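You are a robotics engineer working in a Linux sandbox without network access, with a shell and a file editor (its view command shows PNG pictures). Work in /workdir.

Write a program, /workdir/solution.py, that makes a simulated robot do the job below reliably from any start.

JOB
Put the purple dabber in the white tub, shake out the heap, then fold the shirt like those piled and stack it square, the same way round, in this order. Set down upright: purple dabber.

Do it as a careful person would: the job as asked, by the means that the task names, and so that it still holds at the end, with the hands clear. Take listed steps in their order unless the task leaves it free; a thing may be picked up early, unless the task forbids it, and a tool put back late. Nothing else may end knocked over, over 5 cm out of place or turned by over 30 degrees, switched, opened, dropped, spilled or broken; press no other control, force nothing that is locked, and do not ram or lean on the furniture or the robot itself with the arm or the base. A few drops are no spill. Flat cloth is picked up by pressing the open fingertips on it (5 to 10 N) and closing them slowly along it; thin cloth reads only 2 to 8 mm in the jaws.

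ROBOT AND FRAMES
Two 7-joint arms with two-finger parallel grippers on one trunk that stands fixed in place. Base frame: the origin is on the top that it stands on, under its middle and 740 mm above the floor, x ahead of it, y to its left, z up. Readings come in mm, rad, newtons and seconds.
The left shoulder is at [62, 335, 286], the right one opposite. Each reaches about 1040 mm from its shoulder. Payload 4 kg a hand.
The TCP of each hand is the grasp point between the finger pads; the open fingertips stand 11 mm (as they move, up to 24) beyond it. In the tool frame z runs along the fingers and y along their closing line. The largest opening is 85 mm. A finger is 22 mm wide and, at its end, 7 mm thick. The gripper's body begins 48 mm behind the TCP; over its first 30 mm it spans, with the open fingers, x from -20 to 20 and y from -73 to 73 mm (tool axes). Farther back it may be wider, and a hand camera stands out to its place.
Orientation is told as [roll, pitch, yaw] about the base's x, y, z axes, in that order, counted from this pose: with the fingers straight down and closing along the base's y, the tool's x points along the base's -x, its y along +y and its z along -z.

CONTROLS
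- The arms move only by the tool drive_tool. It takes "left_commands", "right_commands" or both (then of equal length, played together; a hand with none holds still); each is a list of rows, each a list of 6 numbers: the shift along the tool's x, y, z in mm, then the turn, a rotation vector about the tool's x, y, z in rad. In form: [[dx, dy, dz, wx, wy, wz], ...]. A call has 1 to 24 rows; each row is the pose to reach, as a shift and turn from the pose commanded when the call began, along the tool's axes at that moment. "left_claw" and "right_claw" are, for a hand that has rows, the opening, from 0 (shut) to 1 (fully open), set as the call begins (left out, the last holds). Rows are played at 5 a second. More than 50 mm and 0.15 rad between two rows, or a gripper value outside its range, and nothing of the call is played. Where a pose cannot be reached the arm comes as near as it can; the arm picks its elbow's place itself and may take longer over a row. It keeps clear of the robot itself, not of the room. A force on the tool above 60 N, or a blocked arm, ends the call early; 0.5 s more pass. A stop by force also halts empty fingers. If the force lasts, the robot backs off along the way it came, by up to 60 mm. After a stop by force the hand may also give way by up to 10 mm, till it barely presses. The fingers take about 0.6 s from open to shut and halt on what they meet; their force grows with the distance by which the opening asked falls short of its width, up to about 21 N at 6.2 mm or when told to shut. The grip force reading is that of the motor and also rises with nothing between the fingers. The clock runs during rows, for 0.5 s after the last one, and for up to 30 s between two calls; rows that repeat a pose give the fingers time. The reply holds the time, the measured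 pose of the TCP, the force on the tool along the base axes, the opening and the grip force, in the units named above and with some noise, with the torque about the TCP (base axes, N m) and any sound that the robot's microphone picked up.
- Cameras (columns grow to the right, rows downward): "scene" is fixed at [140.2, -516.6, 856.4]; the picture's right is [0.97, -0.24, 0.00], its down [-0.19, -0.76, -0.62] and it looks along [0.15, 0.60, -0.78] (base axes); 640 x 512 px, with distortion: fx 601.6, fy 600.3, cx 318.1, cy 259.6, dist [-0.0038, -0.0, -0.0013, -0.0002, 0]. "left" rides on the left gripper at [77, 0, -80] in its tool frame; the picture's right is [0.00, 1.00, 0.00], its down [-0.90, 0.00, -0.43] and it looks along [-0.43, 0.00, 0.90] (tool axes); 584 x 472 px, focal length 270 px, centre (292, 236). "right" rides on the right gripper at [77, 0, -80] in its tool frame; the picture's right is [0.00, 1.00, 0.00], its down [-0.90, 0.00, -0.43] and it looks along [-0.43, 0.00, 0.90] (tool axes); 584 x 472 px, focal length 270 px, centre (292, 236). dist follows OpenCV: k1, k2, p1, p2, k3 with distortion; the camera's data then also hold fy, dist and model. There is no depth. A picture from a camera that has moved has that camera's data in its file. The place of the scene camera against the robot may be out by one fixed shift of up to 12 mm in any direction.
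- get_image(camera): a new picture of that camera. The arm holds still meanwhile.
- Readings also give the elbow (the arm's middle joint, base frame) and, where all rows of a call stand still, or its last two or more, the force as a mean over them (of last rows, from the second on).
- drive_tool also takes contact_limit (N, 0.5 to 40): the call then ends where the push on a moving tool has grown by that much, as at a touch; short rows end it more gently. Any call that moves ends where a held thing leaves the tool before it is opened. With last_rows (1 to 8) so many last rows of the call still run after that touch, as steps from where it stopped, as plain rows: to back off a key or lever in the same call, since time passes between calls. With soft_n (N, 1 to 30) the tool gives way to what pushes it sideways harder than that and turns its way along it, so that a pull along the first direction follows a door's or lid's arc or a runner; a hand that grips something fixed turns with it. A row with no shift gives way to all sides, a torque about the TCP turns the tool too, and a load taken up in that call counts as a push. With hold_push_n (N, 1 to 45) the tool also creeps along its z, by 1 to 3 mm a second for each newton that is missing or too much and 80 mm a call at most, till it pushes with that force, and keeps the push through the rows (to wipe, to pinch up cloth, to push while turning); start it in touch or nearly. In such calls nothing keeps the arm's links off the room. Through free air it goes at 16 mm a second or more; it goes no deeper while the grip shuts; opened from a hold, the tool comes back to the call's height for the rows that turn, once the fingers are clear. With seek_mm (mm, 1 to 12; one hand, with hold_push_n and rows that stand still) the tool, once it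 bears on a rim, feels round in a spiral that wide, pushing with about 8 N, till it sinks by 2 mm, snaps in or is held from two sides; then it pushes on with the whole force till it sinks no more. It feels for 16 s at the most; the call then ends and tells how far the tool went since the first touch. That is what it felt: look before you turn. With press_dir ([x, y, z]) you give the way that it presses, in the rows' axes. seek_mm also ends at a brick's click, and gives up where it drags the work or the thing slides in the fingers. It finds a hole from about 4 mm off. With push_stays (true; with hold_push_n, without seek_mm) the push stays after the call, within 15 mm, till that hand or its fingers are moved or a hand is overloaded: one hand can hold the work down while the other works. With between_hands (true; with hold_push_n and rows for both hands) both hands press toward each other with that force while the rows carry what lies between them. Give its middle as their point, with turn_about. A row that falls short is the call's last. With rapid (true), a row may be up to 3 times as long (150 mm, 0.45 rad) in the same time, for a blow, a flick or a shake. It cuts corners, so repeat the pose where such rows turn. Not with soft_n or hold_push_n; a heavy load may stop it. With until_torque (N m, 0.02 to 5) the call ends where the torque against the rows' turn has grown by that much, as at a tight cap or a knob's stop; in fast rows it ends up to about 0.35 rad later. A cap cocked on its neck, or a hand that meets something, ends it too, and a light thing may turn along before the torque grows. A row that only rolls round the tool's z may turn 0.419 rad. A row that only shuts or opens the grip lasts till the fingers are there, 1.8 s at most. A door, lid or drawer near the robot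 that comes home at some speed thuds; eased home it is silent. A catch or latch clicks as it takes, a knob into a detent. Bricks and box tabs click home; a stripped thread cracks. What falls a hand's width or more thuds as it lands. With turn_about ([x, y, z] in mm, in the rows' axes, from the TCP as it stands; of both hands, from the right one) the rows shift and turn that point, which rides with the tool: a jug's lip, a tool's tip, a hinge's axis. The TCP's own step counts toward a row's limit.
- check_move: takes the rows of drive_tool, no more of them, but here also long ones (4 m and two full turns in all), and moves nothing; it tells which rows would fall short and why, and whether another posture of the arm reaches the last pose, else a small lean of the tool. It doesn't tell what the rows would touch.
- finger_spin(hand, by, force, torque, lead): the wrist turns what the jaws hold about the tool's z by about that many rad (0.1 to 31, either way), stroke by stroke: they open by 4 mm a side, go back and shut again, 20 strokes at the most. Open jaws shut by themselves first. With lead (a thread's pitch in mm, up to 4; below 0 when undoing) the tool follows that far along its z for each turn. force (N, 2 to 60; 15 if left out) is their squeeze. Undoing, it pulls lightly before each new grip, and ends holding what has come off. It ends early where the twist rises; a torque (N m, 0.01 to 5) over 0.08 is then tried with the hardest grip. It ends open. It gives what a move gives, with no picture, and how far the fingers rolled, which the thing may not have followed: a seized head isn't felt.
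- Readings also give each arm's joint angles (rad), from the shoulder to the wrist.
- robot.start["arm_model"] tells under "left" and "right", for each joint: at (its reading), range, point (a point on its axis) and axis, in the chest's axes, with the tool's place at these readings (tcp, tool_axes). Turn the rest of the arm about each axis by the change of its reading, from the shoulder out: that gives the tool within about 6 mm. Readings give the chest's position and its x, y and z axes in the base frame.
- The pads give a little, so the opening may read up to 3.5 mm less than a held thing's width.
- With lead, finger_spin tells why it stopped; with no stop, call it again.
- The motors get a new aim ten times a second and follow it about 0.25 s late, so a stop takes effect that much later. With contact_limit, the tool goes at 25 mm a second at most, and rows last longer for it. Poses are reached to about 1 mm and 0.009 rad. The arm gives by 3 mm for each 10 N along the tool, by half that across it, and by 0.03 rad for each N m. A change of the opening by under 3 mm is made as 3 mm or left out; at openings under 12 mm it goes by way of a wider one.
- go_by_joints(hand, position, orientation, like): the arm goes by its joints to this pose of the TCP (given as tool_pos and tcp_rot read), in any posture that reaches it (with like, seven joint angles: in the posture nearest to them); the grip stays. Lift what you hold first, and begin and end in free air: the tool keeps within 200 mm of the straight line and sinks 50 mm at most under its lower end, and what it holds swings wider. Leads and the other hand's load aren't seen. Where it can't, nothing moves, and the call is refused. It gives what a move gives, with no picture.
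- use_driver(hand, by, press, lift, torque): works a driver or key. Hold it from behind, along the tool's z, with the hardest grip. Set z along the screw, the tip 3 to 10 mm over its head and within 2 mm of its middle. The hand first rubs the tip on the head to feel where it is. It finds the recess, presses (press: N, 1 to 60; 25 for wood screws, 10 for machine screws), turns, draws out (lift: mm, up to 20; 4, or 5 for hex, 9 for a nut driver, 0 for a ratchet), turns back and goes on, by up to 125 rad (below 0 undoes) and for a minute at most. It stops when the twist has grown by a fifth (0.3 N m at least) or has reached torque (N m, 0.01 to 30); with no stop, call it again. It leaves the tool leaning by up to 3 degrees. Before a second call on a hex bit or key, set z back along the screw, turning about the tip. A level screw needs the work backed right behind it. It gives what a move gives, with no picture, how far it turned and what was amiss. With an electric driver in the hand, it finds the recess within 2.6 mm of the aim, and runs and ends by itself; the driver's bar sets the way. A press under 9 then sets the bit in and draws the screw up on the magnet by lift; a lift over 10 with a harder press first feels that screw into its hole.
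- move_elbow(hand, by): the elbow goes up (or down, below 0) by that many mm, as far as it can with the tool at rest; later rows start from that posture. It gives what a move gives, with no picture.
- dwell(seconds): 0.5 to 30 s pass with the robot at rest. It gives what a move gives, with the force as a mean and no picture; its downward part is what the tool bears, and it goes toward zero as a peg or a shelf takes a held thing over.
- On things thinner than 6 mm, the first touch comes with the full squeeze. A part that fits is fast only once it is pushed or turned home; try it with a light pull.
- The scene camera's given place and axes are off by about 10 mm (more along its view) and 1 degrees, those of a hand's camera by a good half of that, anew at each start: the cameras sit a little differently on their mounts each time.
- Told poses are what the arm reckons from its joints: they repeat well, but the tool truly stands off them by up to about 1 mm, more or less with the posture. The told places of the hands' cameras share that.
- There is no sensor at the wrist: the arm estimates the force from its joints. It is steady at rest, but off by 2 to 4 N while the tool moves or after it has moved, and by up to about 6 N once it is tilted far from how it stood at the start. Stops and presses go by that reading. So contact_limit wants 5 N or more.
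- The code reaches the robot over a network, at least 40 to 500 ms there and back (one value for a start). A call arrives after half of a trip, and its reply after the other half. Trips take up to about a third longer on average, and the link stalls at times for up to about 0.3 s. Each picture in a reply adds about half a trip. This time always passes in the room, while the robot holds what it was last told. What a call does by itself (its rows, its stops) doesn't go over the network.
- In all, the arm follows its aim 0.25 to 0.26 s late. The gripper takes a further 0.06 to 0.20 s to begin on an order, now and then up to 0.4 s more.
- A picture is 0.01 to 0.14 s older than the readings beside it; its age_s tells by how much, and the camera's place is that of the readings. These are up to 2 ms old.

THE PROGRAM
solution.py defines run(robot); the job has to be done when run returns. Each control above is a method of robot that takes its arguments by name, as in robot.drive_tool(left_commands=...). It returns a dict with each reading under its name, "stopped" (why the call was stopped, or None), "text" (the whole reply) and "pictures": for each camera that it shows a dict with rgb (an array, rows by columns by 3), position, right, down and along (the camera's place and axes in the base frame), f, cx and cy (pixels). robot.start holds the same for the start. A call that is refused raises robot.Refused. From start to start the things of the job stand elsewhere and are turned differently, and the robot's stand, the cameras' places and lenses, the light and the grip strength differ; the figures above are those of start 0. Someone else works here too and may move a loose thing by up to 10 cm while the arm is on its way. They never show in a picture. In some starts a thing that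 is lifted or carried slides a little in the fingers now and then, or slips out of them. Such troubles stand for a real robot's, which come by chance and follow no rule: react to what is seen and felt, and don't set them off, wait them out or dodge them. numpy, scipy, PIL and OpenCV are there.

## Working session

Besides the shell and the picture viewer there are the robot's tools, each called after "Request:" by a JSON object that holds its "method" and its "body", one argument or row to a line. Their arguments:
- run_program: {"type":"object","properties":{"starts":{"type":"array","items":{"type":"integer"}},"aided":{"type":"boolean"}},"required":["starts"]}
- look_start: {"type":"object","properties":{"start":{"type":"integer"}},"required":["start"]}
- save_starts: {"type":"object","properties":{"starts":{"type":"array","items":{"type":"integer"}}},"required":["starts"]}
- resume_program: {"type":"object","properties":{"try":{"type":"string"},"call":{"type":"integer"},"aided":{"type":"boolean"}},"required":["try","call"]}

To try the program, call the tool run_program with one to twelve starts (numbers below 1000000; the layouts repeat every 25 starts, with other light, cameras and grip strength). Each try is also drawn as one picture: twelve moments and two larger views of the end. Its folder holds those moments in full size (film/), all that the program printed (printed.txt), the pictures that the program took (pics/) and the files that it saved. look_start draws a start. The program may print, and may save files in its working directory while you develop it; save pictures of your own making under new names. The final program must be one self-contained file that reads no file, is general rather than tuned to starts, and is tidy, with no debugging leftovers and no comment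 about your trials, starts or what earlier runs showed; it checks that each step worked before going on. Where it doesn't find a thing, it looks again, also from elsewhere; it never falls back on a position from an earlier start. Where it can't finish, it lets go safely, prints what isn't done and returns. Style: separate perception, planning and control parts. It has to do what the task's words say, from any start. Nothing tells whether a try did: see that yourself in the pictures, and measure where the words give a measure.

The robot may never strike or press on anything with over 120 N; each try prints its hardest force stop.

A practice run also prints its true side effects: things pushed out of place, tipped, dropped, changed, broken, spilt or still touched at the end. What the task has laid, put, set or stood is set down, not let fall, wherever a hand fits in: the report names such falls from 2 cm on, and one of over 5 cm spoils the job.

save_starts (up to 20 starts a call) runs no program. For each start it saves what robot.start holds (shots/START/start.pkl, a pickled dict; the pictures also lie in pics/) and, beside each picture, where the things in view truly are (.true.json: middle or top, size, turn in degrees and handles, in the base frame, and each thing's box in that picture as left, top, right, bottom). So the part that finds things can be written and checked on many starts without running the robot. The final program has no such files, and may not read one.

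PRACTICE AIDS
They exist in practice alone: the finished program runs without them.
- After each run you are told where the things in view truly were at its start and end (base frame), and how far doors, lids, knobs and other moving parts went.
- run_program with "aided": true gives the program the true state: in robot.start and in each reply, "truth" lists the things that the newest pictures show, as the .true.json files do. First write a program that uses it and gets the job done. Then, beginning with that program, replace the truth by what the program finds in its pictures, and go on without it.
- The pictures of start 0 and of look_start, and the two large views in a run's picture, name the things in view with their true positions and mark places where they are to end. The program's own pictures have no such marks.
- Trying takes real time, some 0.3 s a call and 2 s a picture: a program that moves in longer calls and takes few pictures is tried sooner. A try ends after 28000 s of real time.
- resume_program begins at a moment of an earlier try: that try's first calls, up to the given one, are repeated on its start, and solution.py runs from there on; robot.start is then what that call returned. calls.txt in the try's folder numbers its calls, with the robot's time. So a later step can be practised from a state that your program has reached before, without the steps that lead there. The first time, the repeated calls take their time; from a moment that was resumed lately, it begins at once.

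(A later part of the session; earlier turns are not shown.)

```bash
cd /workdir && cat src/c_plan.py
```

```text
# ----------------------------------------------------------------------------
# Planning
# ----------------------------------------------------------------------------
# A station is a pair of poses, left and right. Its give says how far each pose may be changed
# to suit the arms: in x, y, z, heading, lean across the jaws and lean along the jaws.

FIXED = np.zeros(6)
PINCHING = vec(0, 0, 0, 6, 12, 2)
CARRYING = vec(0, 0, 0, 15, 15, 15)
TRAVELLING = vec(40, 40, 0, 30, 20, 20)
SMOOTHNESS = vec(30, 30, 30, 10, 7, 7)
TRAVEL_HEIGHT = 140.0
SIGHT_ANGLE = 10.5
HOME = np.array([pose((400, y), 396, 0) for y in (300, -300)])


@dataclass
class Scene:
    """What is known to stand round the shirt; the caution is extra room to keep between the arms."""
    table: Block = None
    tub: Block = None
    other_dabber: Block = None
    pile: Block = None
    caution: float = 28.0

    @property
    def tray(self):
        return self.pile and Block(self.pile.frame, tuple(side + 2 * TRAY_BORDER for side in self.pile.size), self.pile.top)

    @property
    def blocks(self):
        return [block for block in (self.tub, self.other_dabber, self.tray) if block]


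def faults(stations, scene):
    """For each station, how far the arms are out of reach, crossed, or too near anything, in several ways."""
    postures = [Posture(hand, stations[..., k, :]) for k, hand in enumerate(HANDS)]
    spheres = [posture.spheres() for posture in postures]
    apart = np.minimum.reduce([sphere_gap(*spheres), sphere_gap(spheres[0], column("right")), sphere_gap(spheres[1], column("left"))])
    excess = [scene.caution - apart, (stations[..., 1, 1] - stations[..., 0, 1] - 40) / 6]
    for posture, (centres, radii) in zip(postures, spheres):
        body, size = centres[..., 1:len(HAND_SPHERES), :], radii[1:len(HAND_SPHERES)]
        room = body[..., 2]
        for block in scene.blocks:
            room = np.minimum(room, np.hypot(np.maximum(block.distance(body), 0), np.maximum(body[..., 2] - block.top, 0)))
        excess += [WRIST_REACH[0] - posture.span, posture.span - WRIST_REACH[1], 4 * (posture.bend - WRIST_BEND),
                   4 * (np.abs(posture.roll) - WRIST_ROLL), -body_gap(posture.hand, centres, radii), (size - room).max(-1),
                   (REAR_LIMIT - posture.rearmost_elbow()) / 2]
    return np.logaddexp(0, np.stack(excess, -1) / 3)


def strain(stations, scene):
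    return (faults(stations, scene) ** 2).sum(-1)


def settle(wish, give, scene, chained=True):
    """Change wished stations, within their give, till they suit the arms. Returns them and their cost."""
    count = len(wish)
    turn = np.tile(np.eye(6), (count, 2, 1, 1))
    turn[..., 4:, 4:] = np.stack([np.moveaxis(unit(wish[..., 3] + side), 0, -1) for side in (0, 90)], -2)
    moves = np.zeros((count, 12, 2, 6))
    moves[:, :6, 0], moves[:, 6:, 1] = np.moveaxis(turn * np.broadcast_to(give, wish.shape)[..., None], 1, 0)
    change = linalg.block_diag(*(moves / SMOOTHNESS).reshape(count, 12, 12).transpose(0, 2, 1))
    steps = (change[12:] - change[:-12]) * chained
    stiffness = np.eye(12 * count) + steps.T @ steps
    nudges = 0.02 * np.concatenate([np.zeros((count, 1, 2, 6)), moves], 1)
    x, best = np.zeros(12 * count), (np.inf, wish)
    for _ in range(16):
        stations = wish + np.einsum("nv,nvhp->nhp", x.reshape(count, 12), moves)
        found = faults(stations[:, None] + nudges, scene)
        cost = x @ stiffness @ x + (found[:, 0] ** 2).sum()
        best = min(best, (cost, stations), key=lambda item: item[0])
        slopes = (found[:, 1:] - found[:, :1]) / 0.02
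        step = linalg.solve(stiffness + linalg.block_diag(*(slopes @ slopes.transpose(0, 2, 1))),
                            stiffness @ x + np.einsum("nvf,nf->nv", slopes, found[:, 0]).ravel(), assume_a="pos")
        if np.abs(step).max() < 0.02:
            break
        x -= 0.7 * np.clip(step, -1, 1)
    return best[1], best[0]


def blend(points, spacing):
    """Rows between given ones, so that no column changes by more than its spacing; without the first row."""
    rows = []
    for a, b in zip(points[:-1], points[1:]):
        count = max(1, int(np.ceil((np.abs(b - a) / spacing).max())))
        rows += list(np.linspace(a, b, count + 1)[1:])
    return np.array(rows)


def lifted(station, z):
    """The station with both hands at least this high."""
    station = np.array(station)
    station[..., 2] = np.maximum(station[..., 2], z)
    return station


def plan_rise(now, z, scene):
    return settle(np.array([now, lifted(now, z)]), np.array([FIXED, CARRYING])[:, None], scene)[0][1:]


def plan_travel(start, goal, scene):
    """A way for both hands through free air: straight, or else one after the other, or round by their homes."""
    first, last = lifted(start, TRAVEL_HEIGHT), lifted(goal, TRAVEL_HEIGHT)
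    detours = [[np.array([last[0], first[1]])], [np.array([first[0], last[1]])]]
    detours += [[np.where(np.arange(2)[:, None] == k, HOME, end) for end in (first, last)] for k in (0, 1)]
    options = []
    for detour in ([], *detours):
        way = blend([start, first, *detour, last, goal], vec(70, 70, 150, 35, 15, 15))
        give = np.tile(TRAVELLING, (len(way) + 1, 2, 1))
        give[0], give[1], give[-2], give[-1] = FIXED, CARRYING, CARRYING, FIXED
        stations, cost = settle(np.concatenate([start[None], way]), give, scene)
        options.append((cost + len(way), stations[1:]))
        halfway = np.linspace(stations[:-1], stations[1:], 3)
        if faults(halfway, scene).max() < faults(np.array([start, goal]), scene).max() + 2.5:
            return stations[1:]
    return min(options, key=lambda option: option[0])[1]


def resting_pose(hand, work, heading):
    """Where a hand waits while the other one is busy at a given place."""
    side = 1 if hand == "left" else -1
    place = vec(400, side * np.clip(side * work[1] + 380, -50, 750))
    arm = bearing(place - SHOULDER[hand][:2])
    return pose(place, 200, np.clip(heading, arm - 120, arm + 120))


def alone(hand, poses, now, work):
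    """Stations with one hand at these poses and the other one out of its way."""
    k = HANDS.index(hand)
    stations = np.zeros(np.shape(poses)[:-1] + (2, 6))
    stations[..., k, :], stations[..., 1 - k, :] = poses, resting_pose(HANDS[1 - k], work, now[1 - k, 3])
    return stations


def turning_cost(stations, now):
    return (((stations[..., 3] - now[:, 3]) / 90) ** 2).sum(-1)


def plan_look(now, target, z, distance, headings, scene):
    """The hand and the station for a picture of a place from above, in the middle of what the fingers leave free."""
    sight = vec(-np.sin(np.radians(SIGHT_ANGLE)), 0, np.cos(np.radians(SIGHT_ANGLE)))
    options = []
    for hand in HANDS:
        toward = unit(bearing(SHOULDER[hand][:2] - target))
        choices = [(heading + turns, slant) for heading in headings for turns in (-360, 0, 360) for slant in range(-15, 46, 5)]
        poses = np.array([pose((0, 0), 0, heading, slant * toward - SIGHT_ANGLE * unit(heading)) for heading, slant in choices])
        tcp, axes = tool_frames(poses)
        poses[:, :3] = at_height(target, z) - tcp - axes @ (CAMERA_IN_TOOL + distance * sight)
        stations = alone(hand, poses, now, target)
        costs = strain(stations, scene) + (np.array(choices)[:, 1] / 8) ** 2 + turning_cost(stations, now)
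        options.append((costs.min(), hand, stations[costs.argmin()]))
    return min(options, key=lambda option: option[0])[1:]


# The dabber

KNOB_GRIP_HEIGHT, KNOB_HEIGHT, KNOB_OPENING, ENDS_OPENING = 25.0, 44.0, 48.0, 66.0


@dataclass
class Transfer:
    """The poses at which one hand takes the dabber and sets it down, and how far its jaws are open for that."""
    take: np.ndarray
    put: np.ndarray
    opening: float = KNOB_OPENING
    cost: float = 0.0


def crowding(transfer, scene):
    """A cost for open fingers that would come down on the tub's wall or on another thing."""
    corners = vec(FINGER_WIDTH / 2, transfer.opening / 2 + 5) * list(itertools.product((-1, 1), repeat=2))
    tips = Frame(transfer.take[:2], transfer.take[3]).world(corners)
    inside = scene.tub.distance(transfer.take) < 0
    room = np.min([-3 - block.distance(tips) if inside and block is scene.tub else block.distance(tips) for block in scene.blocks], 0)
    return (np.maximum(0, 9 - room) ** 2).sum() / 6


def best_transfer(now, transfers, scene):
    """The hand and the transfer that suit the arms best."""
    takes, puts = np.array([(transfer.take, transfer.put) for transfer in transfers]).swapaxes(0, 1)
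    costs = vec(*[transfer.cost + crowding(transfer, scene) for transfer in transfers]) + ((puts[:, 3] - takes[:, 3]) / 90) ** 2
    options = []
    for k, hand in enumerate(HANDS):
        cost = costs + ((takes[:, 3] - now[k, 3]) / 90) ** 2
        for poses in (takes, lifted(takes, TRAVEL_HEIGHT), lifted((takes + puts) / 2, 60), lifted(puts, TRAVEL_HEIGHT), puts):
            cost = cost + strain(alone(hand, poses, now, poses[0, :2]), scene)
        options.append((cost.min(), hand, transfers[cost.argmin()]))
    return min(options, key=lambda option: option[0])[1:]


def plan_into_tub(now, dabber, scene):
    """Move the standing dabber into the tub, away from the one that is there and with room for the jaws."""
    goal, away = scene.tub.place, scene.tub.frame.heading
    if scene.other_dabber:
        away = bearing(goal - scene.other_dabber.place)
        goal = goal + np.clip(56 - length(goal - scene.other_dabber.place), 0, 26) * unit(away)
    floor = TUB_FLOOR * (scene.tub.distance(dabber.place) < 0)
    choices = itertools.product(range(-270, 271, 15), away + np.arange(-360, 361, 180), range(-30, 31, 10))
    return best_transfer(now, [
        Transfer(pose(dabber.place, KNOB_GRIP_HEIGHT + floor, first, lean * unit(first)),
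                 pose(goal, KNOB_GRIP_HEIGHT + TUB_FLOOR, last, lean * unit(last)), cost=(lean / 10) ** 2)
        for first, last, lean in choices], scene)


def plan_righting(now, dabber, goal, scene):
    """Take the lying dabber by its knob and stand it at the goal; where the hand has no room to lean, lay it there."""
    def cramped(place, lying):
        return min(block.distance(place + 50 * unit(lying)) for block in scene.blocks) < 45

    floor, axis = TUB_FLOOR * (scene.tub.distance(dabber.place) < 0), unit(dabber.lying)
    to_knob, transfers = KNOB_HEIGHT - DABBER_HEIGHT / 2, []
    # From above it is taken by its knob, off centre next to a wall, or by its foot, or by both ends.
    grips = [(to_knob, aside, 0, KNOB_OPENING) for aside in range(-15, 16, 5)] + [(-12, 0, 0, KNOB_OPENING), (0, 0, 90, ENDS_OPENING)]
    for heading, swing in itertools.product(dabber.lying + np.arange(-540, 541, 180), range(-180, 181, 30)):
        for along, aside, turn, opening in grips:
            cost = 12 + 3 * (along < to_knob) + (aside / 5) ** 2 + 20 * cramped(goal, dabber.lying + swing)
            transfers.append(Transfer(pose(Frame(dabber.place, dabber.lying).world((along, aside)), floor + 2, heading + turn),
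                                      pose(goal + along * unit(dabber.lying + swing), 2, heading + turn + swing), opening, cost))
        for lean in () if cramped(dabber.place, dabber.lying) else (44, 55):
            low = FINGER_WIDTH / 2 * np.sin(np.radians(lean))
            transfers.append(Transfer(pose(dabber.place + (to_knob - low) * axis, 2 + low, heading, lean * axis),
                                      pose(goal, KNOB_HEIGHT - low, heading + swing, (lean - 90 - LYING_DROOP) * unit(dabber.lying + swing))))
    return best_transfer(now, transfers, scene)


def plan_low_way(take, put, upright, blocks):
    """Poses from taking to just over the place of setting down, no higher than the things in the way call for."""
    way = np.vstack([take, blend([take, put], vec(30, 30, 30, 15, 8, 8))])
    beside, above = (32, 10) if upright else (60, 35)
    tops = np.max([np.where(block.distance(way) < beside, block.top, 0) for block in blocks], 0)
    way[:, 2] += ndimage.maximum_filter1d(tops, 3) + above
    return way


# The shirt

HANG_HEIGHT, SLEEVE_SPAN, HEAP_SLACK, HEM_INSET = 500.0, 455.0, 180.0, 20.0
HEM_SPAN = HEM_WIDTH - 2 * HEM_INSET + 3
PAT_OPENING = 30.0
# Outlines that must lie on the free table, from the hem toward the collar.
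SHORT_LAY = [(a, t) for a in np.linspace(25, 325, 9) for t in (-175, -90, 0, 90, 175)]
FLAT_LAY = ([(a, t) for a in np.linspace(0, 400, 11) for t in (-160, -80, 0, 80, 160)]
            + [(a, t) for a in (260, 320, 380) for t in (-200, 200)] + [(435, t) for t in (-70, 0, 70)])
HALF_LAY = [(a, t * half) for a, half in ((0, 165), (60, 165), (120, 200), (180, 200), (225, 150), (250, 70)) for t in (-1, -0.5, 0, 0.5, 1)]
ACROSS_THE_FRONT = [side + turn for side in (-90, 90) for turn in range(-30, 31, 10)]


@dataclass
class Pinch:
    """A place on the cloth and the direction in which the jaws close on it."""
    place: np.ndarray
    jaws: float


def bar(middle, z, facing, span, lean=0.0):
    """Two hands that hold an edge of cloth between them, as [x, y, z, facing, span, lean].

    The facing is across the edge. The lean tips the bodies of both hands that way.
    """
    return vec(middle[0], middle[1], z, facing, span, lean)


def bar_between(port, starboard):
    """The bar between two pinches, with the first on the left of its facing."""
    line = port.place - starboard.place
    return bar((port.place + starboard.place) / 2, 0, bearing(line) - 90, length(line))


@dataclass
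class Hold:
    """Whether the left hand is on the left of a bar's facing (1) or on its right (-1), and how the hands are turned."""
    side: int
    turns: np.ndarray

    def line(self, facing):
        """The direction from the right hand to the left one; it is never that of crossed arms, -90."""
        return 90 + wrap(facing + 90 * self.side - 90)

    def stations(self, bars):
        """Stations along a row of bars, from the first one on."""
        bars = np.array(bars)
        bars[:, 3] = self.line(bars[:, 3])
        bars = np.vstack([bars[:1], *([blend(bars, vec(70, 70, 90, 20, 120, 20))] if len(bars) > 1 else [])])
        return np.array([[pose((x, y) + end * span / 2 * unit(line), z, line + turn, lean * unit(line - 90 * self.side))
                          for end, turn in zip((1, -1), self.turns)] for x, y, z, line, span, lean in bars])


def plan_hold(now, port, starboard, bars, scene):
    """The best way for the two hands to take two pinches and follow the bars: hold, first station and cost."""
    bars = [bar_between(port, starboard), *bars]
    options = []
    for side in (1, -1):
        line = Hold(side, np.zeros(2)).line(bars[0][3])
        first = vec(*[wrap(pinch.jaws + 90 - line) for pinch in (port, starboard)[::side]])
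        for extra in itertools.product((-360, -180, 0, 180), repeat=2):
            hold = Hold(side, first + extra)
            wish = np.array([hold.stations([b])[0] for b in bars])
            rolls = np.abs([Posture(hand, wish[:, k]).roll for k, hand in enumerate(HANDS)])
            crossed = (wish[:, 1, 1] - wish[:, 0, 1]).max() > 150
            if rolls[:, 0].max() < WRIST_ROLL + 15 and rolls.max() < WRIST_ROLL + 70 and not crossed:
                give = np.array([PINCHING] + [CARRYING] * (len(bars) - 1))[:, None]
                stations, cost = settle(wish, give, scene, chained=False)
                options.append((hold, stations[0], cost + 0.3 * turning_cost(wish[0], now)))
    return min(options, key=lambda option: option[2], default=(None, None, np.inf))


def plan_carry(now, hold, bars, scene):
    """Stations from the present one, which is at the first bar, along the other bars."""
    wish = hold.stations(bars)
    wish[..., 3:] += (now - wish[0])[:, 3:] * (0.7 ** np.arange(len(wish)))[:, None, None]
    give = np.tile(CARRYING, (len(wish), 2, 1))
    give[0] = FIXED
    return settle(wish, give, scene)[0][1:]


def standing_on(station, z, opening):
    """The station at which the lowest edges of the fingertips, at this opening, are at a given height."""
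    station = np.array(station)
    lean = np.radians(station[:, 4:])
    across = np.abs((lean * unit(station[:, 3]).T).sum(-1))
    drawn_in = finger_reach(0.0) - finger_reach(opening)
    station[:, :2] -= drawn_in * lean
    station[:, 2] = z + FINGER_WIDTH / 2 * np.sin(across) - drawn_in * np.cos(length(lean))
    return station


def free_room(places, scene):
    """How far places on the table are from where cloth may not lie."""
    return np.minimum.reduce([scene.tub.distance(places) - 15, scene.tray.distance(places) + 12,
                              10 - scene.table.distance(places), length(places) - 70, places[..., 0] - 30,
                              *[length(places - SHOULDER[hand][:2]) - 70 for hand in HANDS]])


def free_places(scene, footprint, headings, worked):
    """Frames at which a footprint lies clear of everything and the worked places are in easy reach, with their costs."""
    places = grid((-200, 900), (-1300, 1300), 10)
    room = free_room(places, scene)
    origins = grid((50, 620), (-700, 701), 10).reshape(-1, 2)
    options = []
    for heading in headings:
        axes = Frame(vec(0, 0), heading).axes
        covered = (origins[:, None] + np.array(footprint) @ axes - places[0, 0]) / 10
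        clear = ndimage.map_coordinates(room, [covered[..., 0], covered[..., 1]], order=1, mode="nearest").min(1)
        hands = origins[:, None] + np.array(worked) @ axes
        far = np.maximum(*[length(hands - SHOULDER[hand][:2]) for hand in HANDS])
        cost = (np.maximum(0, 35 - clear) / 7) ** 2 + ((np.maximum(0, far - 560) / 70) ** 2).sum(1)
        cost += ((np.maximum(0, 230 - hands[..., 0]) / 90) ** 2).sum(1)
        options.append((cost.min(), Frame(origins[cost.argmin()], heading)))
    return sorted(options, key=lambda option: option[0])


@dataclass
class Hang:
    """How to take the shirt, the bars up to where it hangs, and where it is to be laid."""
    cost: float
    hold: Hold
    station: np.ndarray
    way: list
    place: Frame


def pinch_height(pinch, scene):
    """The height of what lies under a pinch, or None if the fingers have no even ground there."""
    if scene.pile.distance(pinch.place) < -3:
        return scene.pile.top
    tips = pinch.place + np.outer((-26, 0, 26), unit(pinch.jaws))
    room = min(scene.tub.distance(tips).min(), scene.tray.distance(tips).min(), -scene.table.distance(pinch.place))
    return 0.0 if room > 12 else None


def corner_pinch(corner, scene):
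    """A pinch as near to a corner as the fingers find even ground, or None."""
    pinches = (Pinch(corner.place - inset * unit(corner.outward), corner.outward + 90) for inset in (13, 25, 40, 55))
    return next((pinch for pinch in pinches if pinch_height(pinch, scene) is not None), None)


def corner_pinches(outline, released, scene):
    """Pinches on two corners of a crumpled shirt, the left one first.

    Sharp corners that lie a side's length apart are likely to be neighbours on the shirt.
    Those at the places where the hands last let go have been tried.
    """
    def cost(pair):
        tried = sum((length(released - corner.place) < RELEASE_DRIFT).any() for corner in pair)
        return abs(length(pair[0].place - pair[1].place) - 340) + 150 * sum(corner.angle > 122 for corner in pair) + 50 * tried ** 2

    corners = [corner for corner in outline.corners(24, 170) if corner_pinch(corner, scene)]
    if len(corners) < 2:
        raise Unfinished("the shirt lies where the hands cannot pinch it")
    pair = min(itertools.combinations(corners, 2), key=cost)
    return sorted((corner_pinch(corner, scene) for corner in pair), key=lambda pinch: -pinch.place[1])


def shoulder_pinches(outline, spread, scene):
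    """Pinches on the shoulders of a spread shirt, or None. They are in the order that lays it with its print up."""
    directions = spread.heading + vec(50, -50) * (-1 if outline.roof is None else 1)
    pinches = [corner_pinch(Corner(outline.points[np.argmax(outline.points @ unit(way))], way, 90), scene) for way in directions]
    return pinches if all(pinches) else None


def hem_pinches(frame, width):
    """Pinches on both corners of the hem, such that their bar faces away from the shirt."""
    return [Pinch(frame.world((0.85 * HEM_INSET, side * (width / 2 - 0.85 * HEM_INSET))), frame.heading - 45 * side)
            for side in (-1, 1)]


def short_lay(place, span):
    """Bars that hang a shirt by two corners over a place and lay its lower part out behind them."""
    narrow = min(span, 300)
    return [bar(place.world((a, 0)), z, place.heading, width, lean) for a, z, width, lean in (
        (20, HANG_HEIGHT - 20, span, 0), (20, 365, span, 0), (110, 250, span, 0), (235, 140, (span + narrow) / 2, 0),
        (285, 55, narrow, 10))]


def cheapest(places, plan):
    """The best of the plans for some places, which come with their own costs, the lowest first."""
    best = None
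    for cost, place in places:
        if best is None or cost < best.cost:
            option = plan(place)
            option.cost = cost + option.cost / 3
            best = option if best is None or option.cost < best.cost else best
    return best


def awkwardness(place, scene):
    """A cost for a high hang with one hand behind the other, and for the turn that is left to do before stacking.

    The shirt is best picked up for stacking with its collar away from the pile.
    """
    ready = scene.pile.frame.heading - 90 * np.sign(scene.pile.place[1])
    return 15 * np.sin(np.radians(place.heading)) ** 2 + (wrap(place.heading - ready) / 40) ** 2


def plan_corner_hang(now, pinches, slack, scene):
    """Take the shirt by two corners, which have some slack between them, and lay it toward the facing of their bar.

    Without slack, the hands come a little nearer to each other as they lift.
    """
    start = bar_between(*pinches)
    spans = start[4] * (1 if slack else 0.92) + slack * vec(1 / 9, 1 / 2, 1)

    def plan(place):
        lay = short_lay(place, SLEEVE_SPAN)
        way = [start, bar(start[:2], 130, start[3], spans[0]),
               bar((2 * start[:2] + lay[0][:2]) / 3, HANG_HEIGHT - 40, start[3], spans[1]), short_lay(place, spans[2])[0]]
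        hold, station, effort = plan_hold(now, *pinches, way[2:] + lay[:1] + lay[-2:], scene)
        effort += plan_hold(now, *hem_pinches(Frame(place.world((60, 0)), place.heading), HEM_WIDTH), [], scene)[2]
        return Hang(effort + awkwardness(place, scene), hold, station, way, place)

    headings = 15 * np.round(start[3] / 15) + np.arange(-90, 91, 15)
    return cheapest(free_places(scene, SHORT_LAY, headings, [(60, 0), (285, 0)]), plan)


def flat_lay(place, span=HEM_SPAN):
    """Bars that hang a shirt by its hem and lay it out flat from the collar on."""
    return [bar(place.world((a, 0)), z, place.heading + 180, span, lean) for a, z, lean in (
        (412, HANG_HEIGHT + 20, 0), (412, 420, 0), (272, 235, 0), (142, 105, 5), (22, 20, 10))]


def plan_hem_hang(now, pinches, scene):
    """Take the shirt by its hem and lay it flat where the hands can take it again at its waist."""
    start = bar_between(*pinches)
    span, inward = min(start[4], HEM_SPAN), -unit(start[3])

    def plan(place):
        lay = flat_lay(place, span)
        way = [start, *[bar(start[:2] + back * inward, z, start[3], span) for back, z in ((30, 60), (170, HANG_HEIGHT))], lay[0]]
        hold, station, effort = plan_hold(now, *pinches, way[2:] + lay[2::2], scene)
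        effort += plan_hold(now, *waist_pinches(place, SHIRT_LENGTH / 2, (-HEM_WIDTH / 2, HEM_WIDTH / 2)), [], scene)[2]
        return Hang(effort + awkwardness(place, scene), hold, station, way, place)

    return cheapest(free_places(scene, FLAT_LAY, range(-180, 180, 10), [(20, 0), (200, 0), (410, 0)]), plan)


def plan_put_down(now, hand, scene):
    """Stations at which one hand lifts the shirt clear and draws it out on the free table."""
    k = HANDS.index(hand)
    options = []
    for cost, place in free_places(scene, FLAT_LAY, ACROSS_THE_FRONT, [(20, 0), (410, 0)])[:4]:
        way = [now[k], lifted(now[k], HANG_HEIGHT + 60)]
        for along, z in ((400, HANG_HEIGHT + 60), (400, 480), (30, 30)):
            spot = place.world((along, 0))
            way.append(pose(spot, z, bearing(spot - SHOULDER[hand][:2])))
        wish = np.array([now, *[alone(hand, row, now, row) for row in way[1:]]])
        wish = np.concatenate([now[None], blend(wish, vec(70, 70, 90, 25, 15, 15))])
        give = np.tile(TRAVELLING, (len(wish), 2, 1))
        give[0] = FIXED
        stations, effort = settle(wish, give, scene)
        options.append((cost + effort / 10, stations[1:], place))
    return min(options, key=lambda option: option[0])[1:]


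def waist_pinches(shirt, line, sides):
    return [Pinch(shirt.world((line, across)), shirt.heading) for across in (sides[0] + 22, sides[1] - 22)]


def plan_half_fold(now, pinches, scene):
    """Lift the flat shirt by its waist, so that it hangs folded, and lay it, turned toward the pile, with its lower half underneath."""
    start = bar_between(*pinches)
    span = start[4] + 3
    lift = [bar(start[:2] - back * unit(start[3]), z, start[3], span) for back, z in ((10, 25), (180, 210), (170, 290))]

    def plan(place):
        lay = [bar(place.world((along, 0)), z, place.heading + 180, span, lean) for along, z, lean in (
            (238, 290, 0), (238, 232, 0), (143, 125, 10), (63, 50, 22), (20, 20, 25), (-3, 16, 25))]
        hold, station, effort = plan_hold(now, *pinches, [lift[-1], lay[0], lay[-1]], scene)
        return Hang(effort + plan_stack(now, place, scene).cost, hold, station, [start, *lift, *lay], place)

    return cheapest(free_places(scene, HALF_LAY, range(-180, 180, 15), [(0, -135), (0, 135), (238, -135), (238, 135)]), plan)


def plan_stack(now, half, scene):
    """Lift the halved shirt by the line of one side fold and drape it on the pile.

    The far sleeve and side land first, and are covered on the way back; the near ones swing under by their weight.
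    The stiff end with the half fold bends wider than the collar end, so it is laid farther out.
    """
    pile, options = scene.pile, []
    top = Frame(pile.frame.world((pile.size[0] / 2, 0)), pile.frame.heading + 180)
    for side in (1, -1):
        pinches = [Pinch(half.world((along, side * pile.size[1] / 2)), half.heading + 90) for along in (20, 162)][::side]
        start = bar_between(*pinches)
        goal, facing, span = top.world((99, side * pile.size[1] / 2)), top.heading + 90 * side, start[4] + 3
        lift = [bar(start[:2] + out * unit(start[3]), z, start[3], span) for out, z in ((-10, 25), (-200, 220), (-170, 360))]
        drape = [bar(goal + out * unit(facing), pile.top + z, facing + side * skew, span, lean) for out, z, skew, lean in (
            (-67, 315, 5, 0), (-121, 262, 5, 0), (-156, 225, 5, 0), (-216, 175, 5, 0), (-168, 150, 3, 0), (-125, 115, 0, 5),
            (-50, 45, 0, 20), (-12, 18, 0, 25))]
        hold, station, cost = plan_hold(now, *pinches, [lift[-1], drape[0], drape[3], drape[-1]], scene)
        options.append(Hang(cost, hold, station, [start, *lift, *drape], top))
    return min(options, key=lambda option: option.cost)


def plan_pats(now, packet, scene):
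    """Stations at which the fingertips press the bulge out of the folded shirt, next to its fold."""
    station = plan_hold(now, *[Pinch(packet.world((20, across)), packet.heading) for across in (-70, 70)], [], scene)[1]
    if station is None:
        return []
    return [standing_on(station + pose(along * unit(packet.heading), 0, 0), scene.pile.top + z, PAT_OPENING)
            for along in (0, 50) for z in (75, 30, 6, 6, 30, 75)]
```

```bash
cd /workdir && cat src/d_act.py src/e_job.py
```

```text
# ----------------------------------------------------------------------------
# Control
# ----------------------------------------------------------------------------

TAUT_PULL = 3.0
NEAR_THE_PINCH = vec(200, 200, 200, 30, 30, 30)


class Interrupted(Exception):
    """A move did not go as planned; the step has to be looked at again."""


class Rig:
    """The two arms and their cameras."""

    def __init__(self, robot, scene):
        self.robot, self.scene, self.readings = robot, scene, robot.start
        self.now = self.pinched = self.measured()
        self.openings = np.full(2, FULL_OPENING)
        self.pad_pictures = {hand: [] for hand in HANDS}
        self.shifts = dict.fromkeys(HANDS, np.zeros(3))

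    def measured(self):
        frames = [(vec(*self.readings[hand + "_tool_pos"]),
                   Rotation.from_euler("xyz", self.readings[hand + "_tcp_rot"]).as_matrix() @ TOOL_AT_ZERO) for hand in HANDS]
        return np.array([pose_of(hand, *frame) for hand, frame in zip(HANDS, frames)])

    def widths(self):
        return vec(*[self.readings[hand + "_grip_width"] for hand in HANDS])

    def holding(self):
        return (self.openings == 0) & (self.widths() > 0.6)

    def pull(self):
        """How hard the cloth between the hands draws them together, in newtons."""
        left, right = (vec(*self.readings[hand + "_force"])[:2] for hand in HANDS)
        return (right - left) @ unit(bearing(self.now[0] - self.now[1])) / 2

    # Keeping the arms in the posture that the plans count on

    def swing_to(self, k, goal):
        """Bring one arm by its joints to a pose, with the elbow up."""
        posture = Posture(HANDS[k], goal)
        try:
            self.readings = self.robot.go_by_joints(
                hand=HANDS[k], position=posture.tcp.tolist(), like=posture.joints(),
                orientation=Rotation.from_matrix(posture.axes @ TOOL_AT_ZERO).as_euler("xyz").tolist())
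        except self.robot.Refused as refusal:
            raise Interrupted(refusal)
        self.now = np.where(np.arange(2)[:, None] == k, self.measured(), self.now)

    def go_home(self):
        """Bring both arms to where they overlook the table; one may have to make way for the other."""
        away = [0, 1]
        for k in away * 2:
            with suppress(Interrupted):
                if k in away:
                    self.rise(TRAVEL_HEIGHT * (np.arange(2) == k))
                    self.swing_to(k, HOME[k])
                    away.remove(k)

    def raise_elbows(self):
        for hand, row in zip(HANDS, self.now):
            astray = Posture(hand, row).elbow - self.readings[hand + "_elbow"]
            if length(astray) > 65:
                self.readings = self.robot.move_elbow(hand=hand, by=float(max(astray[2], 0) + 10))

    def unwind(self):
        """Set the joints of an arm right that has wound itself up; its hand must be empty."""
        for k, hand in enumerate(HANDS):
            astray = np.degrees(np.abs(vec(*Posture(hand, self.now[k]).joints()) - self.readings[hand + "_joint angles"]))
            if (astray[:3].max() > 45 or astray[6] > 240) and self.now[k, 2] > TRAVEL_HEIGHT - 5:
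                with suppress(Interrupted):
                    self.swing_to(k, self.now[k])

    # Moving

    def rows_to(self, stations, step):
        """Stations at the spacing of the robot's rows."""
        rows, stations = [], np.concatenate([self.now[None], stations])
        for a, b in zip(stations[:-1], stations[1:]):
            turn = np.radians(np.abs(b[:, 3] - a[:, 3]) + length(b[:, 4:] - a[:, 4:]))
            count = max(1, np.ceil(length(b[:, :3] - a[:, :3]).max() / step), np.ceil(turn.max() / 0.135))
            rows += list(np.linspace(a, b, int(count) + 1)[1:])
        return np.array(rows)

    def drive(self, stations, opening=None, step=45.0, **options):
        """Move both hands through stations. With a contact limit, returns whether they met something."""
        rows = self.rows_to(stations, step)
        if opening is not None:
            self.openings = np.broadcast_to(opening, 2).astype(float)
            options.update({hand + "_claw": float(width / FULL_OPENING) for hand, width in zip(HANDS, self.openings)})
        for part in np.array_split(rows, (len(rows) + 23) // 24):
            (places, axes), (place, frame) = tool_frames(part), tool_frames(self.now)
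            for k, hand in enumerate(HANDS):
                turns = Rotation.from_matrix(frame[k].T @ axes[:, k]).as_rotvec()
                options[hand + "_commands"] = np.c_[(places[:, k] - place[k]) @ frame[k], turns].tolist()
            self.readings = self.robot.drive_tool(**options)
            stopped, text, measured = self.readings["stopped"], self.readings["text"], self.measured()
            if stopped and "contact_limit" in options and "left the tool" not in stopped:
                way = np.linspace(np.concatenate([self.now[None], part[:-1]]), part, 40).reshape(-1, 2, 6)
                self.now = np.c_[measured[:, :3], way[length(way[..., :3] - measured[:, :3]).argmin(0), [0, 1], 3:]]
                return True
            missed = np.abs(measured - part[-1]).max() > 20
            self.now = measured if stopped or missed or "out of reach" in text else part[-1]
            self.scene.caution = min(self.scene.caution + 10 * ("other arm" in text), 50)
            if stopped or missed:
                raise Interrupted(stopped or "an arm fell short of its pose")
        return False

    def follow(self, stations, opening=None, step=45.0):
        """Drive a long way in parts, and bring the elbows back up after each."""
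        for part in np.array_split(stations, (len(stations) + 4) // 5):
            self.drive(part, opening, step)
            self.raise_elbows()

    def set_jaws(self, opening):
        self.drive([self.now], opening)

    def rise(self, z):
        if (self.now[:, 2] < z - 5).any():
            self.drive(plan_rise(self.now, z, self.scene))

    def travel(self, goal, opening):
        """Move the empty hands to a station; where they are held up, start again from home."""
        for tries_left in (2, 1, 0):
            try:
                self.unwind()
                return self.follow(plan_travel(self.now, goal, self.scene), opening)
            except Interrupted:
                if not tries_left:
                    raise
                self.go_home()

    # Looking

    def picture(self, hand):
        picture = self.robot.get_image(camera=hand)["pictures"][hand]
        if len(self.pad_pictures[hand]) < 4 and self.widths()[HANDS.index(hand)] > FULL_OPENING - 1:
            self.pad_pictures[hand].append(picture)
            self.shifts[hand] = camera_shift(self.pad_pictures[hand])
        other = 1 - HANDS.index(hand)
        parts = [*map(column, HANDS), (MAST_SPHERES[:, :3], MAST_SPHERES[:, 3]), Posture(HANDS[other], self.now[other]).spheres()]
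        return View(picture, self.shifts[hand], parts)

    def look(self, target, z, distance, headings):
        """A view of a place from above, with empty hands."""
        hand, station = plan_look(self.now, target, z, distance, headings, self.scene)
        self.travel(station, FULL_OPENING)
        return self.picture(hand)

    # Handling cloth

    def pinch(self, station, opening, thickness=0.0):
        """Press the open fingertips of both hands on the cloth and shut them."""
        if station is None:
            raise Interrupted("the hands cannot take the shirt there")
        z = thickness + vec(*[pinch_height(Pinch(row[:2], row[3] + 90), self.scene) or 0 for row in station])
        self.travel(standing_on(station, z + 90, opening), opening)
        for deeper in (0, 1.5):
            self.drive([standing_on(station, z + height, opening) for height in (15, -deeper)], opening)
            self.set_jaws(0)
            if self.holding().all():
                self.pinched = self.now
                return
            self.set_jaws(opening)
        raise Interrupted("a pinch took no cloth")

    def carry(self, hold, bars, step=45.0):
        """Move the pinched cloth along bars."""
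        self.follow(plan_carry(self.now, hold, bars, self.scene), step=step)
        self.check_hold()

    def check_hold(self):
        if not self.holding().all():
            raise Interrupted("the cloth slipped out of a hand")

    def stretch(self, hold, start, widest):
        """Draw the hands apart from a bar, step by step, till the cloth is taut. Returns the span to keep."""
        if widest > start[4] + 3:
            wider = plan_carry(self.now, hold, [start, bar(start[:2], start[2], start[3], widest)], self.scene)
            for station in self.rows_to(wider, 7):
                if self.pull() < TAUT_PULL:
                    self.drive([station])
                    self.check_hold()
        return length(self.now[0, :2] - self.now[1, :2]) - np.clip(5 * (self.pull() - TAUT_PULL), 0, 25)

    def let_go(self, opening):
        """Open the jaws and lift the hands. Returns the places at which they held something."""
        places = self.now[self.holding(), :2]
        self.set_jaws(np.maximum(opening, self.openings))
        with suppress(Interrupted):
            self.rise(np.clip(self.now[:, 2] + 110, TRAVEL_HEIGHT, TRAVEL_HEIGHT + 40))
        return places


class Job:
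    """The steps of the job; each looks before it acts and checks what came of it."""

    def __init__(self, robot):
        self.scene = Scene()
        self.rig = Rig(robot, self.scene)
        self.dabber = self.shirt = self.free_spot = None
        self.released, self.slack = np.empty((0, 2)), HEAP_SLACK

    # Finding things

    def locate(self, name, find, guess, z, distance, headings=range(-180, 180, 30)):
        """Look at a thing from above: where it should be, and failing that all over the table."""
        search = [vec(340, y) for y in (0, -560, 560, -250, 250)]
        aim, sightings = guess, 0
        while aim is not None or search:
            if aim is None:
                thing = find(self.rig.look(search.pop(0), 0, 560, (0,)))
            else:
                thing = find(self.rig.look(aim, z, distance, headings))
                sightings += thing is not None
                if thing and (sightings > 2 or not thing.cut and length(thing.place - aim) < distance / 4):
                    return thing
                distance = min(distance * 1.15, 620) if thing and thing.cut else distance
            aim = thing and thing.place
        raise Unfinished(f"the {name} was not found")

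    def survey(self):
        self.rig.go_home()
        views = [self.rig.picture(hand) for hand in HANDS]
        self.scene.table = find_table(views)

        def first(name, find, z, distance):
            seen = sorted(filter(None, map(find, views)), key=lambda thing: thing.cut)
            return seen[0] if seen else self.locate(name, find, None, z, distance)

        self.scene.pile = first("pile", find_pile, PILE_HEIGHT, 380)
        self.shirt = first("shirt", lambda view: find_shirt(view, 20), 0, 420)
        self.scene.tub = first("tub", find_tub, TUB_HEIGHT, 300)
        self.dabber = first("purple dabber", find_dabber, 25, 260)
        self.free_spot = self.dabber.place
        if self.scene.pile.cut:
            self.see_pile()

    def see_tub(self):
        """Look at the tub and return the view."""
        scene, views = self.scene, []

        def find(view):
            views.append(view)
            return find_tub(view, scene.tub.place) or find_tub(view)

        scene.tub = self.locate("tub", find, scene.tub.place, TUB_HEIGHT, 280)
        scene.other_dabber = find_in_tub(views[-1], scene.tub)
        return views[-1]

    def see_pile(self):
        pile = self.scene.pile
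        headings = wrap(pile.frame.heading + np.arange(0, 360, 90))
        self.scene.pile = self.locate("pile", find_pile, pile.place, PILE_HEIGHT, 310, headings)

    def see_shirt(self, guess, heading, z, distance, turn=90):
        headings = wrap(heading + np.arange(0, 360, turn))
        z += PILE_HEIGHT * (self.scene.pile.distance(guess) < 0)
        self.shirt = self.locate("shirt", lambda view: find_shirt(view, z), guess, z, distance, headings)

    # The dabber

    def put_dabber_in_tub(self):
        """One that has tipped over is first stood up on the table; one that fell into the tub is set down anew."""
        scene, fell = self.scene, False
        for _ in range(8):
            try:
                seen = find_dabber(self.see_tub())
                if seen and seen.lying is None and scene.tub.distance(seen.place) < 3 - DABBER_WIDTH / 2 and not fell:
                    return
                self.dabber = self.locate("purple dabber", find_dabber, (seen or self.dabber).place, 25, 240)
                if self.dabber.lying is None:
                    self.move_dabber(*plan_into_tub(self.rig.now, self.dabber, scene))
                else:
                    self.move_dabber(*plan_righting(self.rig.now, self.dabber, self.free_spot, scene))
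                fell = False
            except Interrupted as trouble:
                fell = "left the tool" in str(trouble)
                self.release_dabber()
        raise Unfinished("the purple dabber does not stand in the tub")

    def release_dabber(self):
        """After a mishap, set down what is still in the jaws and lift the hands."""
        rig = self.rig
        with suppress(Interrupted):
            if rig.holding().any():
                below = rig.now.copy()
                below[rig.holding(), 2] = np.minimum(below[rig.holding(), 2], KNOB_GRIP_HEIGHT - 2)
                rig.drive([below], step=4, contact_limit=6)
        with suppress(Interrupted):
            rig.let_go(max(KNOB_OPENING, (rig.widths() * rig.holding()).max() + 12))

    def dabber_shift(self, view):
        """Make sure that the dabber is still right below the hand, and return by how much it is off.

        One that lies, or stands by the wall of the tub, shows poorly from there; for it the earlier look stands.
        """
        seen, expected = find_dabber(view), self.dabber
        plain = expected.lying is None and self.scene.tub.distance(expected.place) > 45
        if seen is None or length(seen.place - expected.place) > (8 if plain else 25):
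            self.dabber = seen or expected
            raise Interrupted("the dabber is not under the hand")
        return (seen.place - expected.place) * plain

    def move_dabber(self, hand, transfer):
        rig, k, upright = self.rig, HANDS.index(hand), self.dabber.lying is None

        def stations(*poses):
            return [alone(hand, row, rig.now, row) for row in poses]

        def jaws(opening):
            return np.where(np.arange(2) == k, opening, FULL_OPENING)

        def set_down(goal):
            for limit in (6, 12):
                if rig.now[k, 2] > goal[2] + 2:
                    rig.drive(stations(goal - pose((0, 0), 2, 0)), step=4, contact_limit=limit)
            self.dabber = Dabber(goal[:2])
            rig.let_go(jaws(transfer.opening - 4))

        rig.travel(*stations(lifted(transfer.take, DABBER_HEIGHT + 20)), FULL_OPENING)
        take = transfer.take + pose(self.dabber_shift(rig.picture(hand)), 0, 0)
        rig.set_jaws(jaws(transfer.opening))
        rig.drive(stations(take), step=6, contact_limit=12)
        higher = pose((0, 0), rig.now[k, 2] - take[2], 0)
        if higher[2] > 15:
            raise Interrupted("a finger has come down on something")
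        rig.set_jaws(jaws(0))
        if not 12 < rig.widths()[k] < transfer.opening - 8:
            raise Interrupted("the dabber is not in the jaws")
        take, put = take + higher, transfer.put + higher
        way = plan_low_way(take, put, upright, [*self.scene.blocks, self.shirt.block(HEAP_HEIGHT)])
        try:
            rig.drive(stations(*way), step=30)
        finally:
            self.dabber = Dabber(rig.now[k, :2])
        if upright and not shows_tub(rig.picture(hand), self.scene.tub):
            rig.drive(stations(*lifted(way[::-1], way[-1, 2] + 8)), step=30)
            put = take
        set_down(put)

    # The shirt

    def stretch_and_shake(self, hang, widest):
        """Lift the pinched shirt, draw it taut and shake it. Returns the span of the hands."""
        rig, start = self.rig, hang.way[-1]
        rig.carry(hang.hold, hang.way)
        span = rig.stretch(hang.hold, start, widest)
        bars = [bar(start[:2], start[2] - dip, start[3], span) for dip in (0, 0, 90)]
        high, low = plan_carry(rig.now, hang.hold, bars, self.scene)[[0, -1]]
        rig.drive([low, high, low, high, high], step=140, rapid=True)
        return span

    def hang_by_corners(self, pinches):
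        """Lift the shirt by two corners, shake it and lay its lower part out. Returns the frame of the lay."""
        rig = self.rig
        hang = plan_corner_hang(rig.now, pinches, self.slack, self.scene)
        rig.pinch(hang.station, 42)
        self.slack = 0
        rig.carry(hang.hold, short_lay(hang.place, self.stretch_and_shake(hang, SLEEVE_SPAN) - 6))
        self.released = rig.let_go(42)
        self.see_shirt(hang.place.world((180, 0)), hang.place.heading, 3, 500)
        return hang.place

    def hang_by_hem(self, pinches):
        """Lift the shirt by its hem, shake it and lay it flat. Returns the frame at its hem."""
        rig = self.rig
        hang = plan_hem_hang(rig.now, pinches, self.scene)
        rig.pinch(hang.station, 36)
        self.slack = 0
        rig.carry(hang.hold, flat_lay(hang.place, self.stretch_and_shake(hang, HEM_SPAN)))
        self.released = rig.let_go(42)
        self.see_shirt(hang.place.world((210, 0)), hang.place.heading, 3, 560)
        return along_the_sides(self.shirt, hang.place)

    def put_down(self):
        """After a mishap, get the shirt out of the hands and onto the free table. Returns about where it lies."""
        rig = self.rig
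        place = rig.now[:, :2].mean(0) if (rig.openings == 0).any() else self.shirt.place
        with suppress(Interrupted):
            if rig.holding().any() and (np.abs(rig.now - rig.pinched) < NEAR_THE_PINCH).all():
                rig.drive([rig.pinched + pose((0, 0), 15, 0)], step=30)
                place = self.shirt.place
            elif rig.holding().any() and rig.now[:, 2].max() > 70:
                k = int(np.argmax(rig.widths() * rig.holding()))
                rig.set_jaws(np.where(np.arange(2) == k, 0, 42))
                way, lay = plan_put_down(rig.now, HANDS[k], self.scene)
                rig.follow(way)
                place = lay.world((230, 0))
        self.released = rig.let_go(42)
        return place

    def shake_out(self):
        """Get the shirt to lie flat with its print up; returns the frame at its hem.

        It is hung by other corners till its hem lies open, and then by the hem.
        """
        scene, lay, hem_tries = self.scene, None, 0
        for _ in range(12):
            shirt, spread = self.shirt, find_spread(self.shirt)
            hem = find_hem(shirt, lay and lay.heading) or (not hem_tries and not spread and find_loose_hem(shirt, self.released))
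            shows_back = spread and shirt.roof is None
            if hem and hem_tries < 2 and not shows_back and all(pinch_height(pinch, scene) is not None for pinch in hem_pinches(*hem)):
                lay, hem_tries = self.hang_by_hem(hem_pinches(*hem)), hem_tries + 1
                if lies_flat(self.shirt, lay) and self.shirt.roof is not None:
                    return lay
            else:
                pinches = spread and shoulder_pinches(shirt, spread, scene) or corner_pinches(shirt, self.released, scene)
                lay, hem_tries = self.hang_by_corners(pinches), 0
        raise Interrupted("the shirt does not lie flat")

    def fold_in_half(self, shirt):
        """Fold the lower half of the flat shirt under; returns the frame at the fold."""
        rig, wanted = self.rig, self.scene.pile.size[0]
        line = collar_tips(self.shirt, shirt) - wanted + 6
        sides = np.median(self.shirt.sides(shirt, line - np.arange(0, 50, 10.0)), 1)
        fold = plan_half_fold(rig.now, waist_pinches(shirt, line, sides), self.scene)
        rig.pinch(fold.station, 38)
        rig.carry(fold.hold, fold.way, step=32)
        self.released = rig.let_go(44)
        self.see_pile()
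        self.see_shirt(fold.place.world((wanted / 2, 0)), fold.place.heading, 12, 350, 180)
        half = across_the_fold(self.shirt, fold.place)
        if abs(collar_tips(self.shirt, half) - wanted) > 20 or self.shirt.roof is None:
            raise Interrupted("the fold across the shirt is not in its place")
        return half

    def stack(self, half):
        """Fold the sides of the halved shirt under while laying it on the pile."""
        rig, pile = self.rig, self.scene.pile
        fold = plan_stack(rig.now, half, self.scene)
        rig.pinch(fold.station, 40, 1)
        rig.carry(fold.hold, fold.way[:5], step=38)
        rig.carry(fold.hold, fold.way[4:], step=25)
        self.released = rig.let_go(47)
        self.pat(fold.place)
        self.see_shirt(pile.place, pile.frame.heading, 15, 370)
        if packet_error(self.shirt, pile) > 0 or self.shirt.roof is None:
            raise Interrupted("the shirt does not lie neatly on the pile")

    def pat(self, packet):
        pats = plan_pats(self.rig.now, packet, self.scene)
        with suppress(Interrupted):
            if pats:
                self.rig.travel(pats[0], PAT_OPENING)
                self.rig.drive(pats[1:])

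    def fold_and_stack(self):
        mishap = None
        for _ in range(4):
            try:
                self.see_shirt(self.put_down() if mishap else self.shirt.place, 0, 8, 520 if mishap else 340)
                return self.stack(self.fold_in_half(self.shake_out()))
            except Interrupted as trouble:
                mishap = trouble
        raise Unfinished(mishap)


def run(robot):
    job = Job(robot)
    steps = [("finding the things", job.survey),
             ("putting the purple dabber in the tub", job.put_dabber_in_tub),
             ("shaking out, folding and stacking the shirt", job.fold_and_stack),
             ("checking that the dabber still stands in the tub", job.put_dabber_in_tub)]
    for done, (_, step) in enumerate(steps):
        try:
            step()
        except (Unfinished, Interrupted, robot.Refused) as trouble:
            print(f"Not done: {'; '.join(name for name, _ in steps[done:])} ({trouble}).")
            with suppress(Interrupted, robot.Refused):
                if job.rig.holding().any():
                    job.put_down()
            break
    job.rig.go_home()
```

```bash
cd /workdir && cat dev/log.py dev/xhead.py; ls runs 2>/dev/null | tail -5; ls
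```

```text
# ---- development logging ----
import time, json, builtins, traceback
np.set_printoptions(precision=0, suppress=True, linewidth=200)
_LOG = open('log.txt', 'w'); _T = time.time(); _C = time.process_time()
def log(*a):
    _LOG.write(' '.join(map(str, a)) + '\n'); _LOG.flush()
def _dev(rep, h):
    p = pose_of(h, vec(*rep[h + "_tool_pos"]), Rotation.from_euler("xyz", rep[h + "_tcp_rot"]).as_matrix() @ TOOL_AT_ZERO)
    _RAW.write(json.dumps([h] + [list(map(float, rep[h + k])) for k in ('_tool_pos', '_tcp_rot', '_elbow', '_joint angles')]) + '\n'); _RAW.flush()
    return length(Posture(h, p).elbow - rep[h + '_elbow'])
_RAW = open('raw.txt', 'w')
def peek(job): job.rig.robot.get_image(camera='scene')
class _Spy:
    def __init__(s, robot): s.r = robot; s.Refused = robot.Refused; s.n = 0; s.start = robot.start
    def __getattr__(s, name):
        def call(**kw):
            s.n += 1
            rep = getattr(s.r, name)(**kw)
            who = '<'.join(f.name for f in traceback.extract_stack()[-2:-6:-1] if f.name not in ('drive', 'call'))
            if 'left_tool_pos' in rep:
                g = lambda v: ' '.join(f'{x:.0f}' for x in v)
                extra = [l for l in rep['text'].split('\n') if not l.startswith(('left_', 'right_', 'chest', 'clock', 'left joints', 'right joints'))]
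                log(f"#{s.n} {who} t={rep['clock']} ({time.time()-_T:.0f}s cpu {time.process_time()-_C:.0f}) " + ' '.join(
                    f"{h[0].upper()}({g(rep[h+'_tool_pos'])}) w{rep[h+'_grip_width']} F({g(rep[h+'_force'])}) e{_dev(rep, h):.0f}" for h in HANDS), rep['stopped'] or '', extra or '')
            else:
                log(f"#{s.n} {who} {name} {kw}")
                for t in rep.get('truth') or []:
                    if t.get('name', '').startswith('yellow'): log('   truth', {k: v for k, v in t.items() if k not in ('name', 'box')}.__repr__().replace('.0', ''))
            return rep
        return call
_run = run
def run(robot):
    spy = _Spy(robot)
    if 'left_tool_pos' not in robot.start: spy.start = spy.dwell(seconds=0.5)
    try: _run(spy)
    except Exception: log(traceback.format_exc()); builtins.print(traceback.format_exc().splitlines()[-1])
def report(o, frame):
    st = np.arange(10, 450, 30.0); st = st[st < frame.local(o.points)[:, 0].max()]
    log('frame', frame, 'area', round(o.area), 'cut', o.cut, 'roof', None if o.roof is None else frame.local(o.roof))
    log('   sides', *o.sides(frame, st)); log('   ends', *o.ends(frame, np.arange(-90, 91, 15)))
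def _tell(name):
    f = globals()[name]
    def g(*a, **k):
        t = time.process_time(); r = f(*a, **k)
        log(f'  {name} {time.process_time()-t:.1f}s ->', ' '.join(repr(r).split()).replace('np.float64','').replace('array','')[:700] if not isinstance(r, Hang) else f'{r.cost:.1f} {r.hold} {r.place} {r.station.tolist()!r:.0}'); return r
    globals()[name] = g
for _n in ('plan_into_tub', 'plan_righting', 'shows_tub', 'plan_corner_hang', 'plan_hem_hang', 'plan_half_fold', 'find_dabber', 'find_tub', 'find_pile', 'camera_shift'): _tell(_n)

def _after(name, note):
    f = globals()[name]
    def g(*a, **k):
        r = f(*a, **k); note(r, *a); return r
    globals()[name] = g
_after('find_hem', lambda r, o, *a: log('hem', r, 'roof', o.roof, 'area', o.area))
_after('shoulder_pinches', lambda r, o, *a: log('hem loose SHOULDERS', r))
_after('find_loose_hem', lambda r, o, *a: log('hem loose', r))
_after('along_the_sides', lambda r, o, *a: report(o, r))
_after('across_the_fold', lambda r, o, *a: report(o, r))
_after('packet_error', lambda r, o, pile: (report(o, Frame(pile.frame.world((pile.size[0] / 2, 0)), pile.frame.heading + 180)), log('packet_error', r)))
def _init(self, *a): Exception.__init__(self, *a); log('trouble', *a)
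Interrupted.__init__ = _init


def setup(robot):
    job = Job(robot); rig, scene = job.rig, job.scene
    scene.table = Block(Frame(vec(0, 220), 0), (1120, 1344), 0)
    scene.tub = Block(Frame(vec(446, -308), 24), (115, 115), 40)
    scene.pile = Block(Frame(vec(319, 389), -1.3), (227, 189), 46)
    log('find_pile', 'Block(frame=Frame(origin=([319., 389.]), heading=-1.3')
    return job, rig, scene, scene.pile


def square_up(outline, frame):
    for _ in range(2):
        offsets = np.arange(-120, 121, 10.0)
        slope, start = stats.theilslopes(outline.ends(frame, offsets)[0], offsets)[:2]
        frame = Frame(frame.world((start, 0)), frame.heading - np.degrees(np.arctan(slope)))
        frame.origin = frame.world((0, np.median(np.mean(outline.sides(frame, np.arange(20, 220, 10.0)), 0))))
    return frame
038_start141
038_start142
038_start143
038_start144
038_start149
dev
pics
runs
shots
solution.py
src
src_v2
src_v3
src_v4pre
src_v5_036
start0
viz
```

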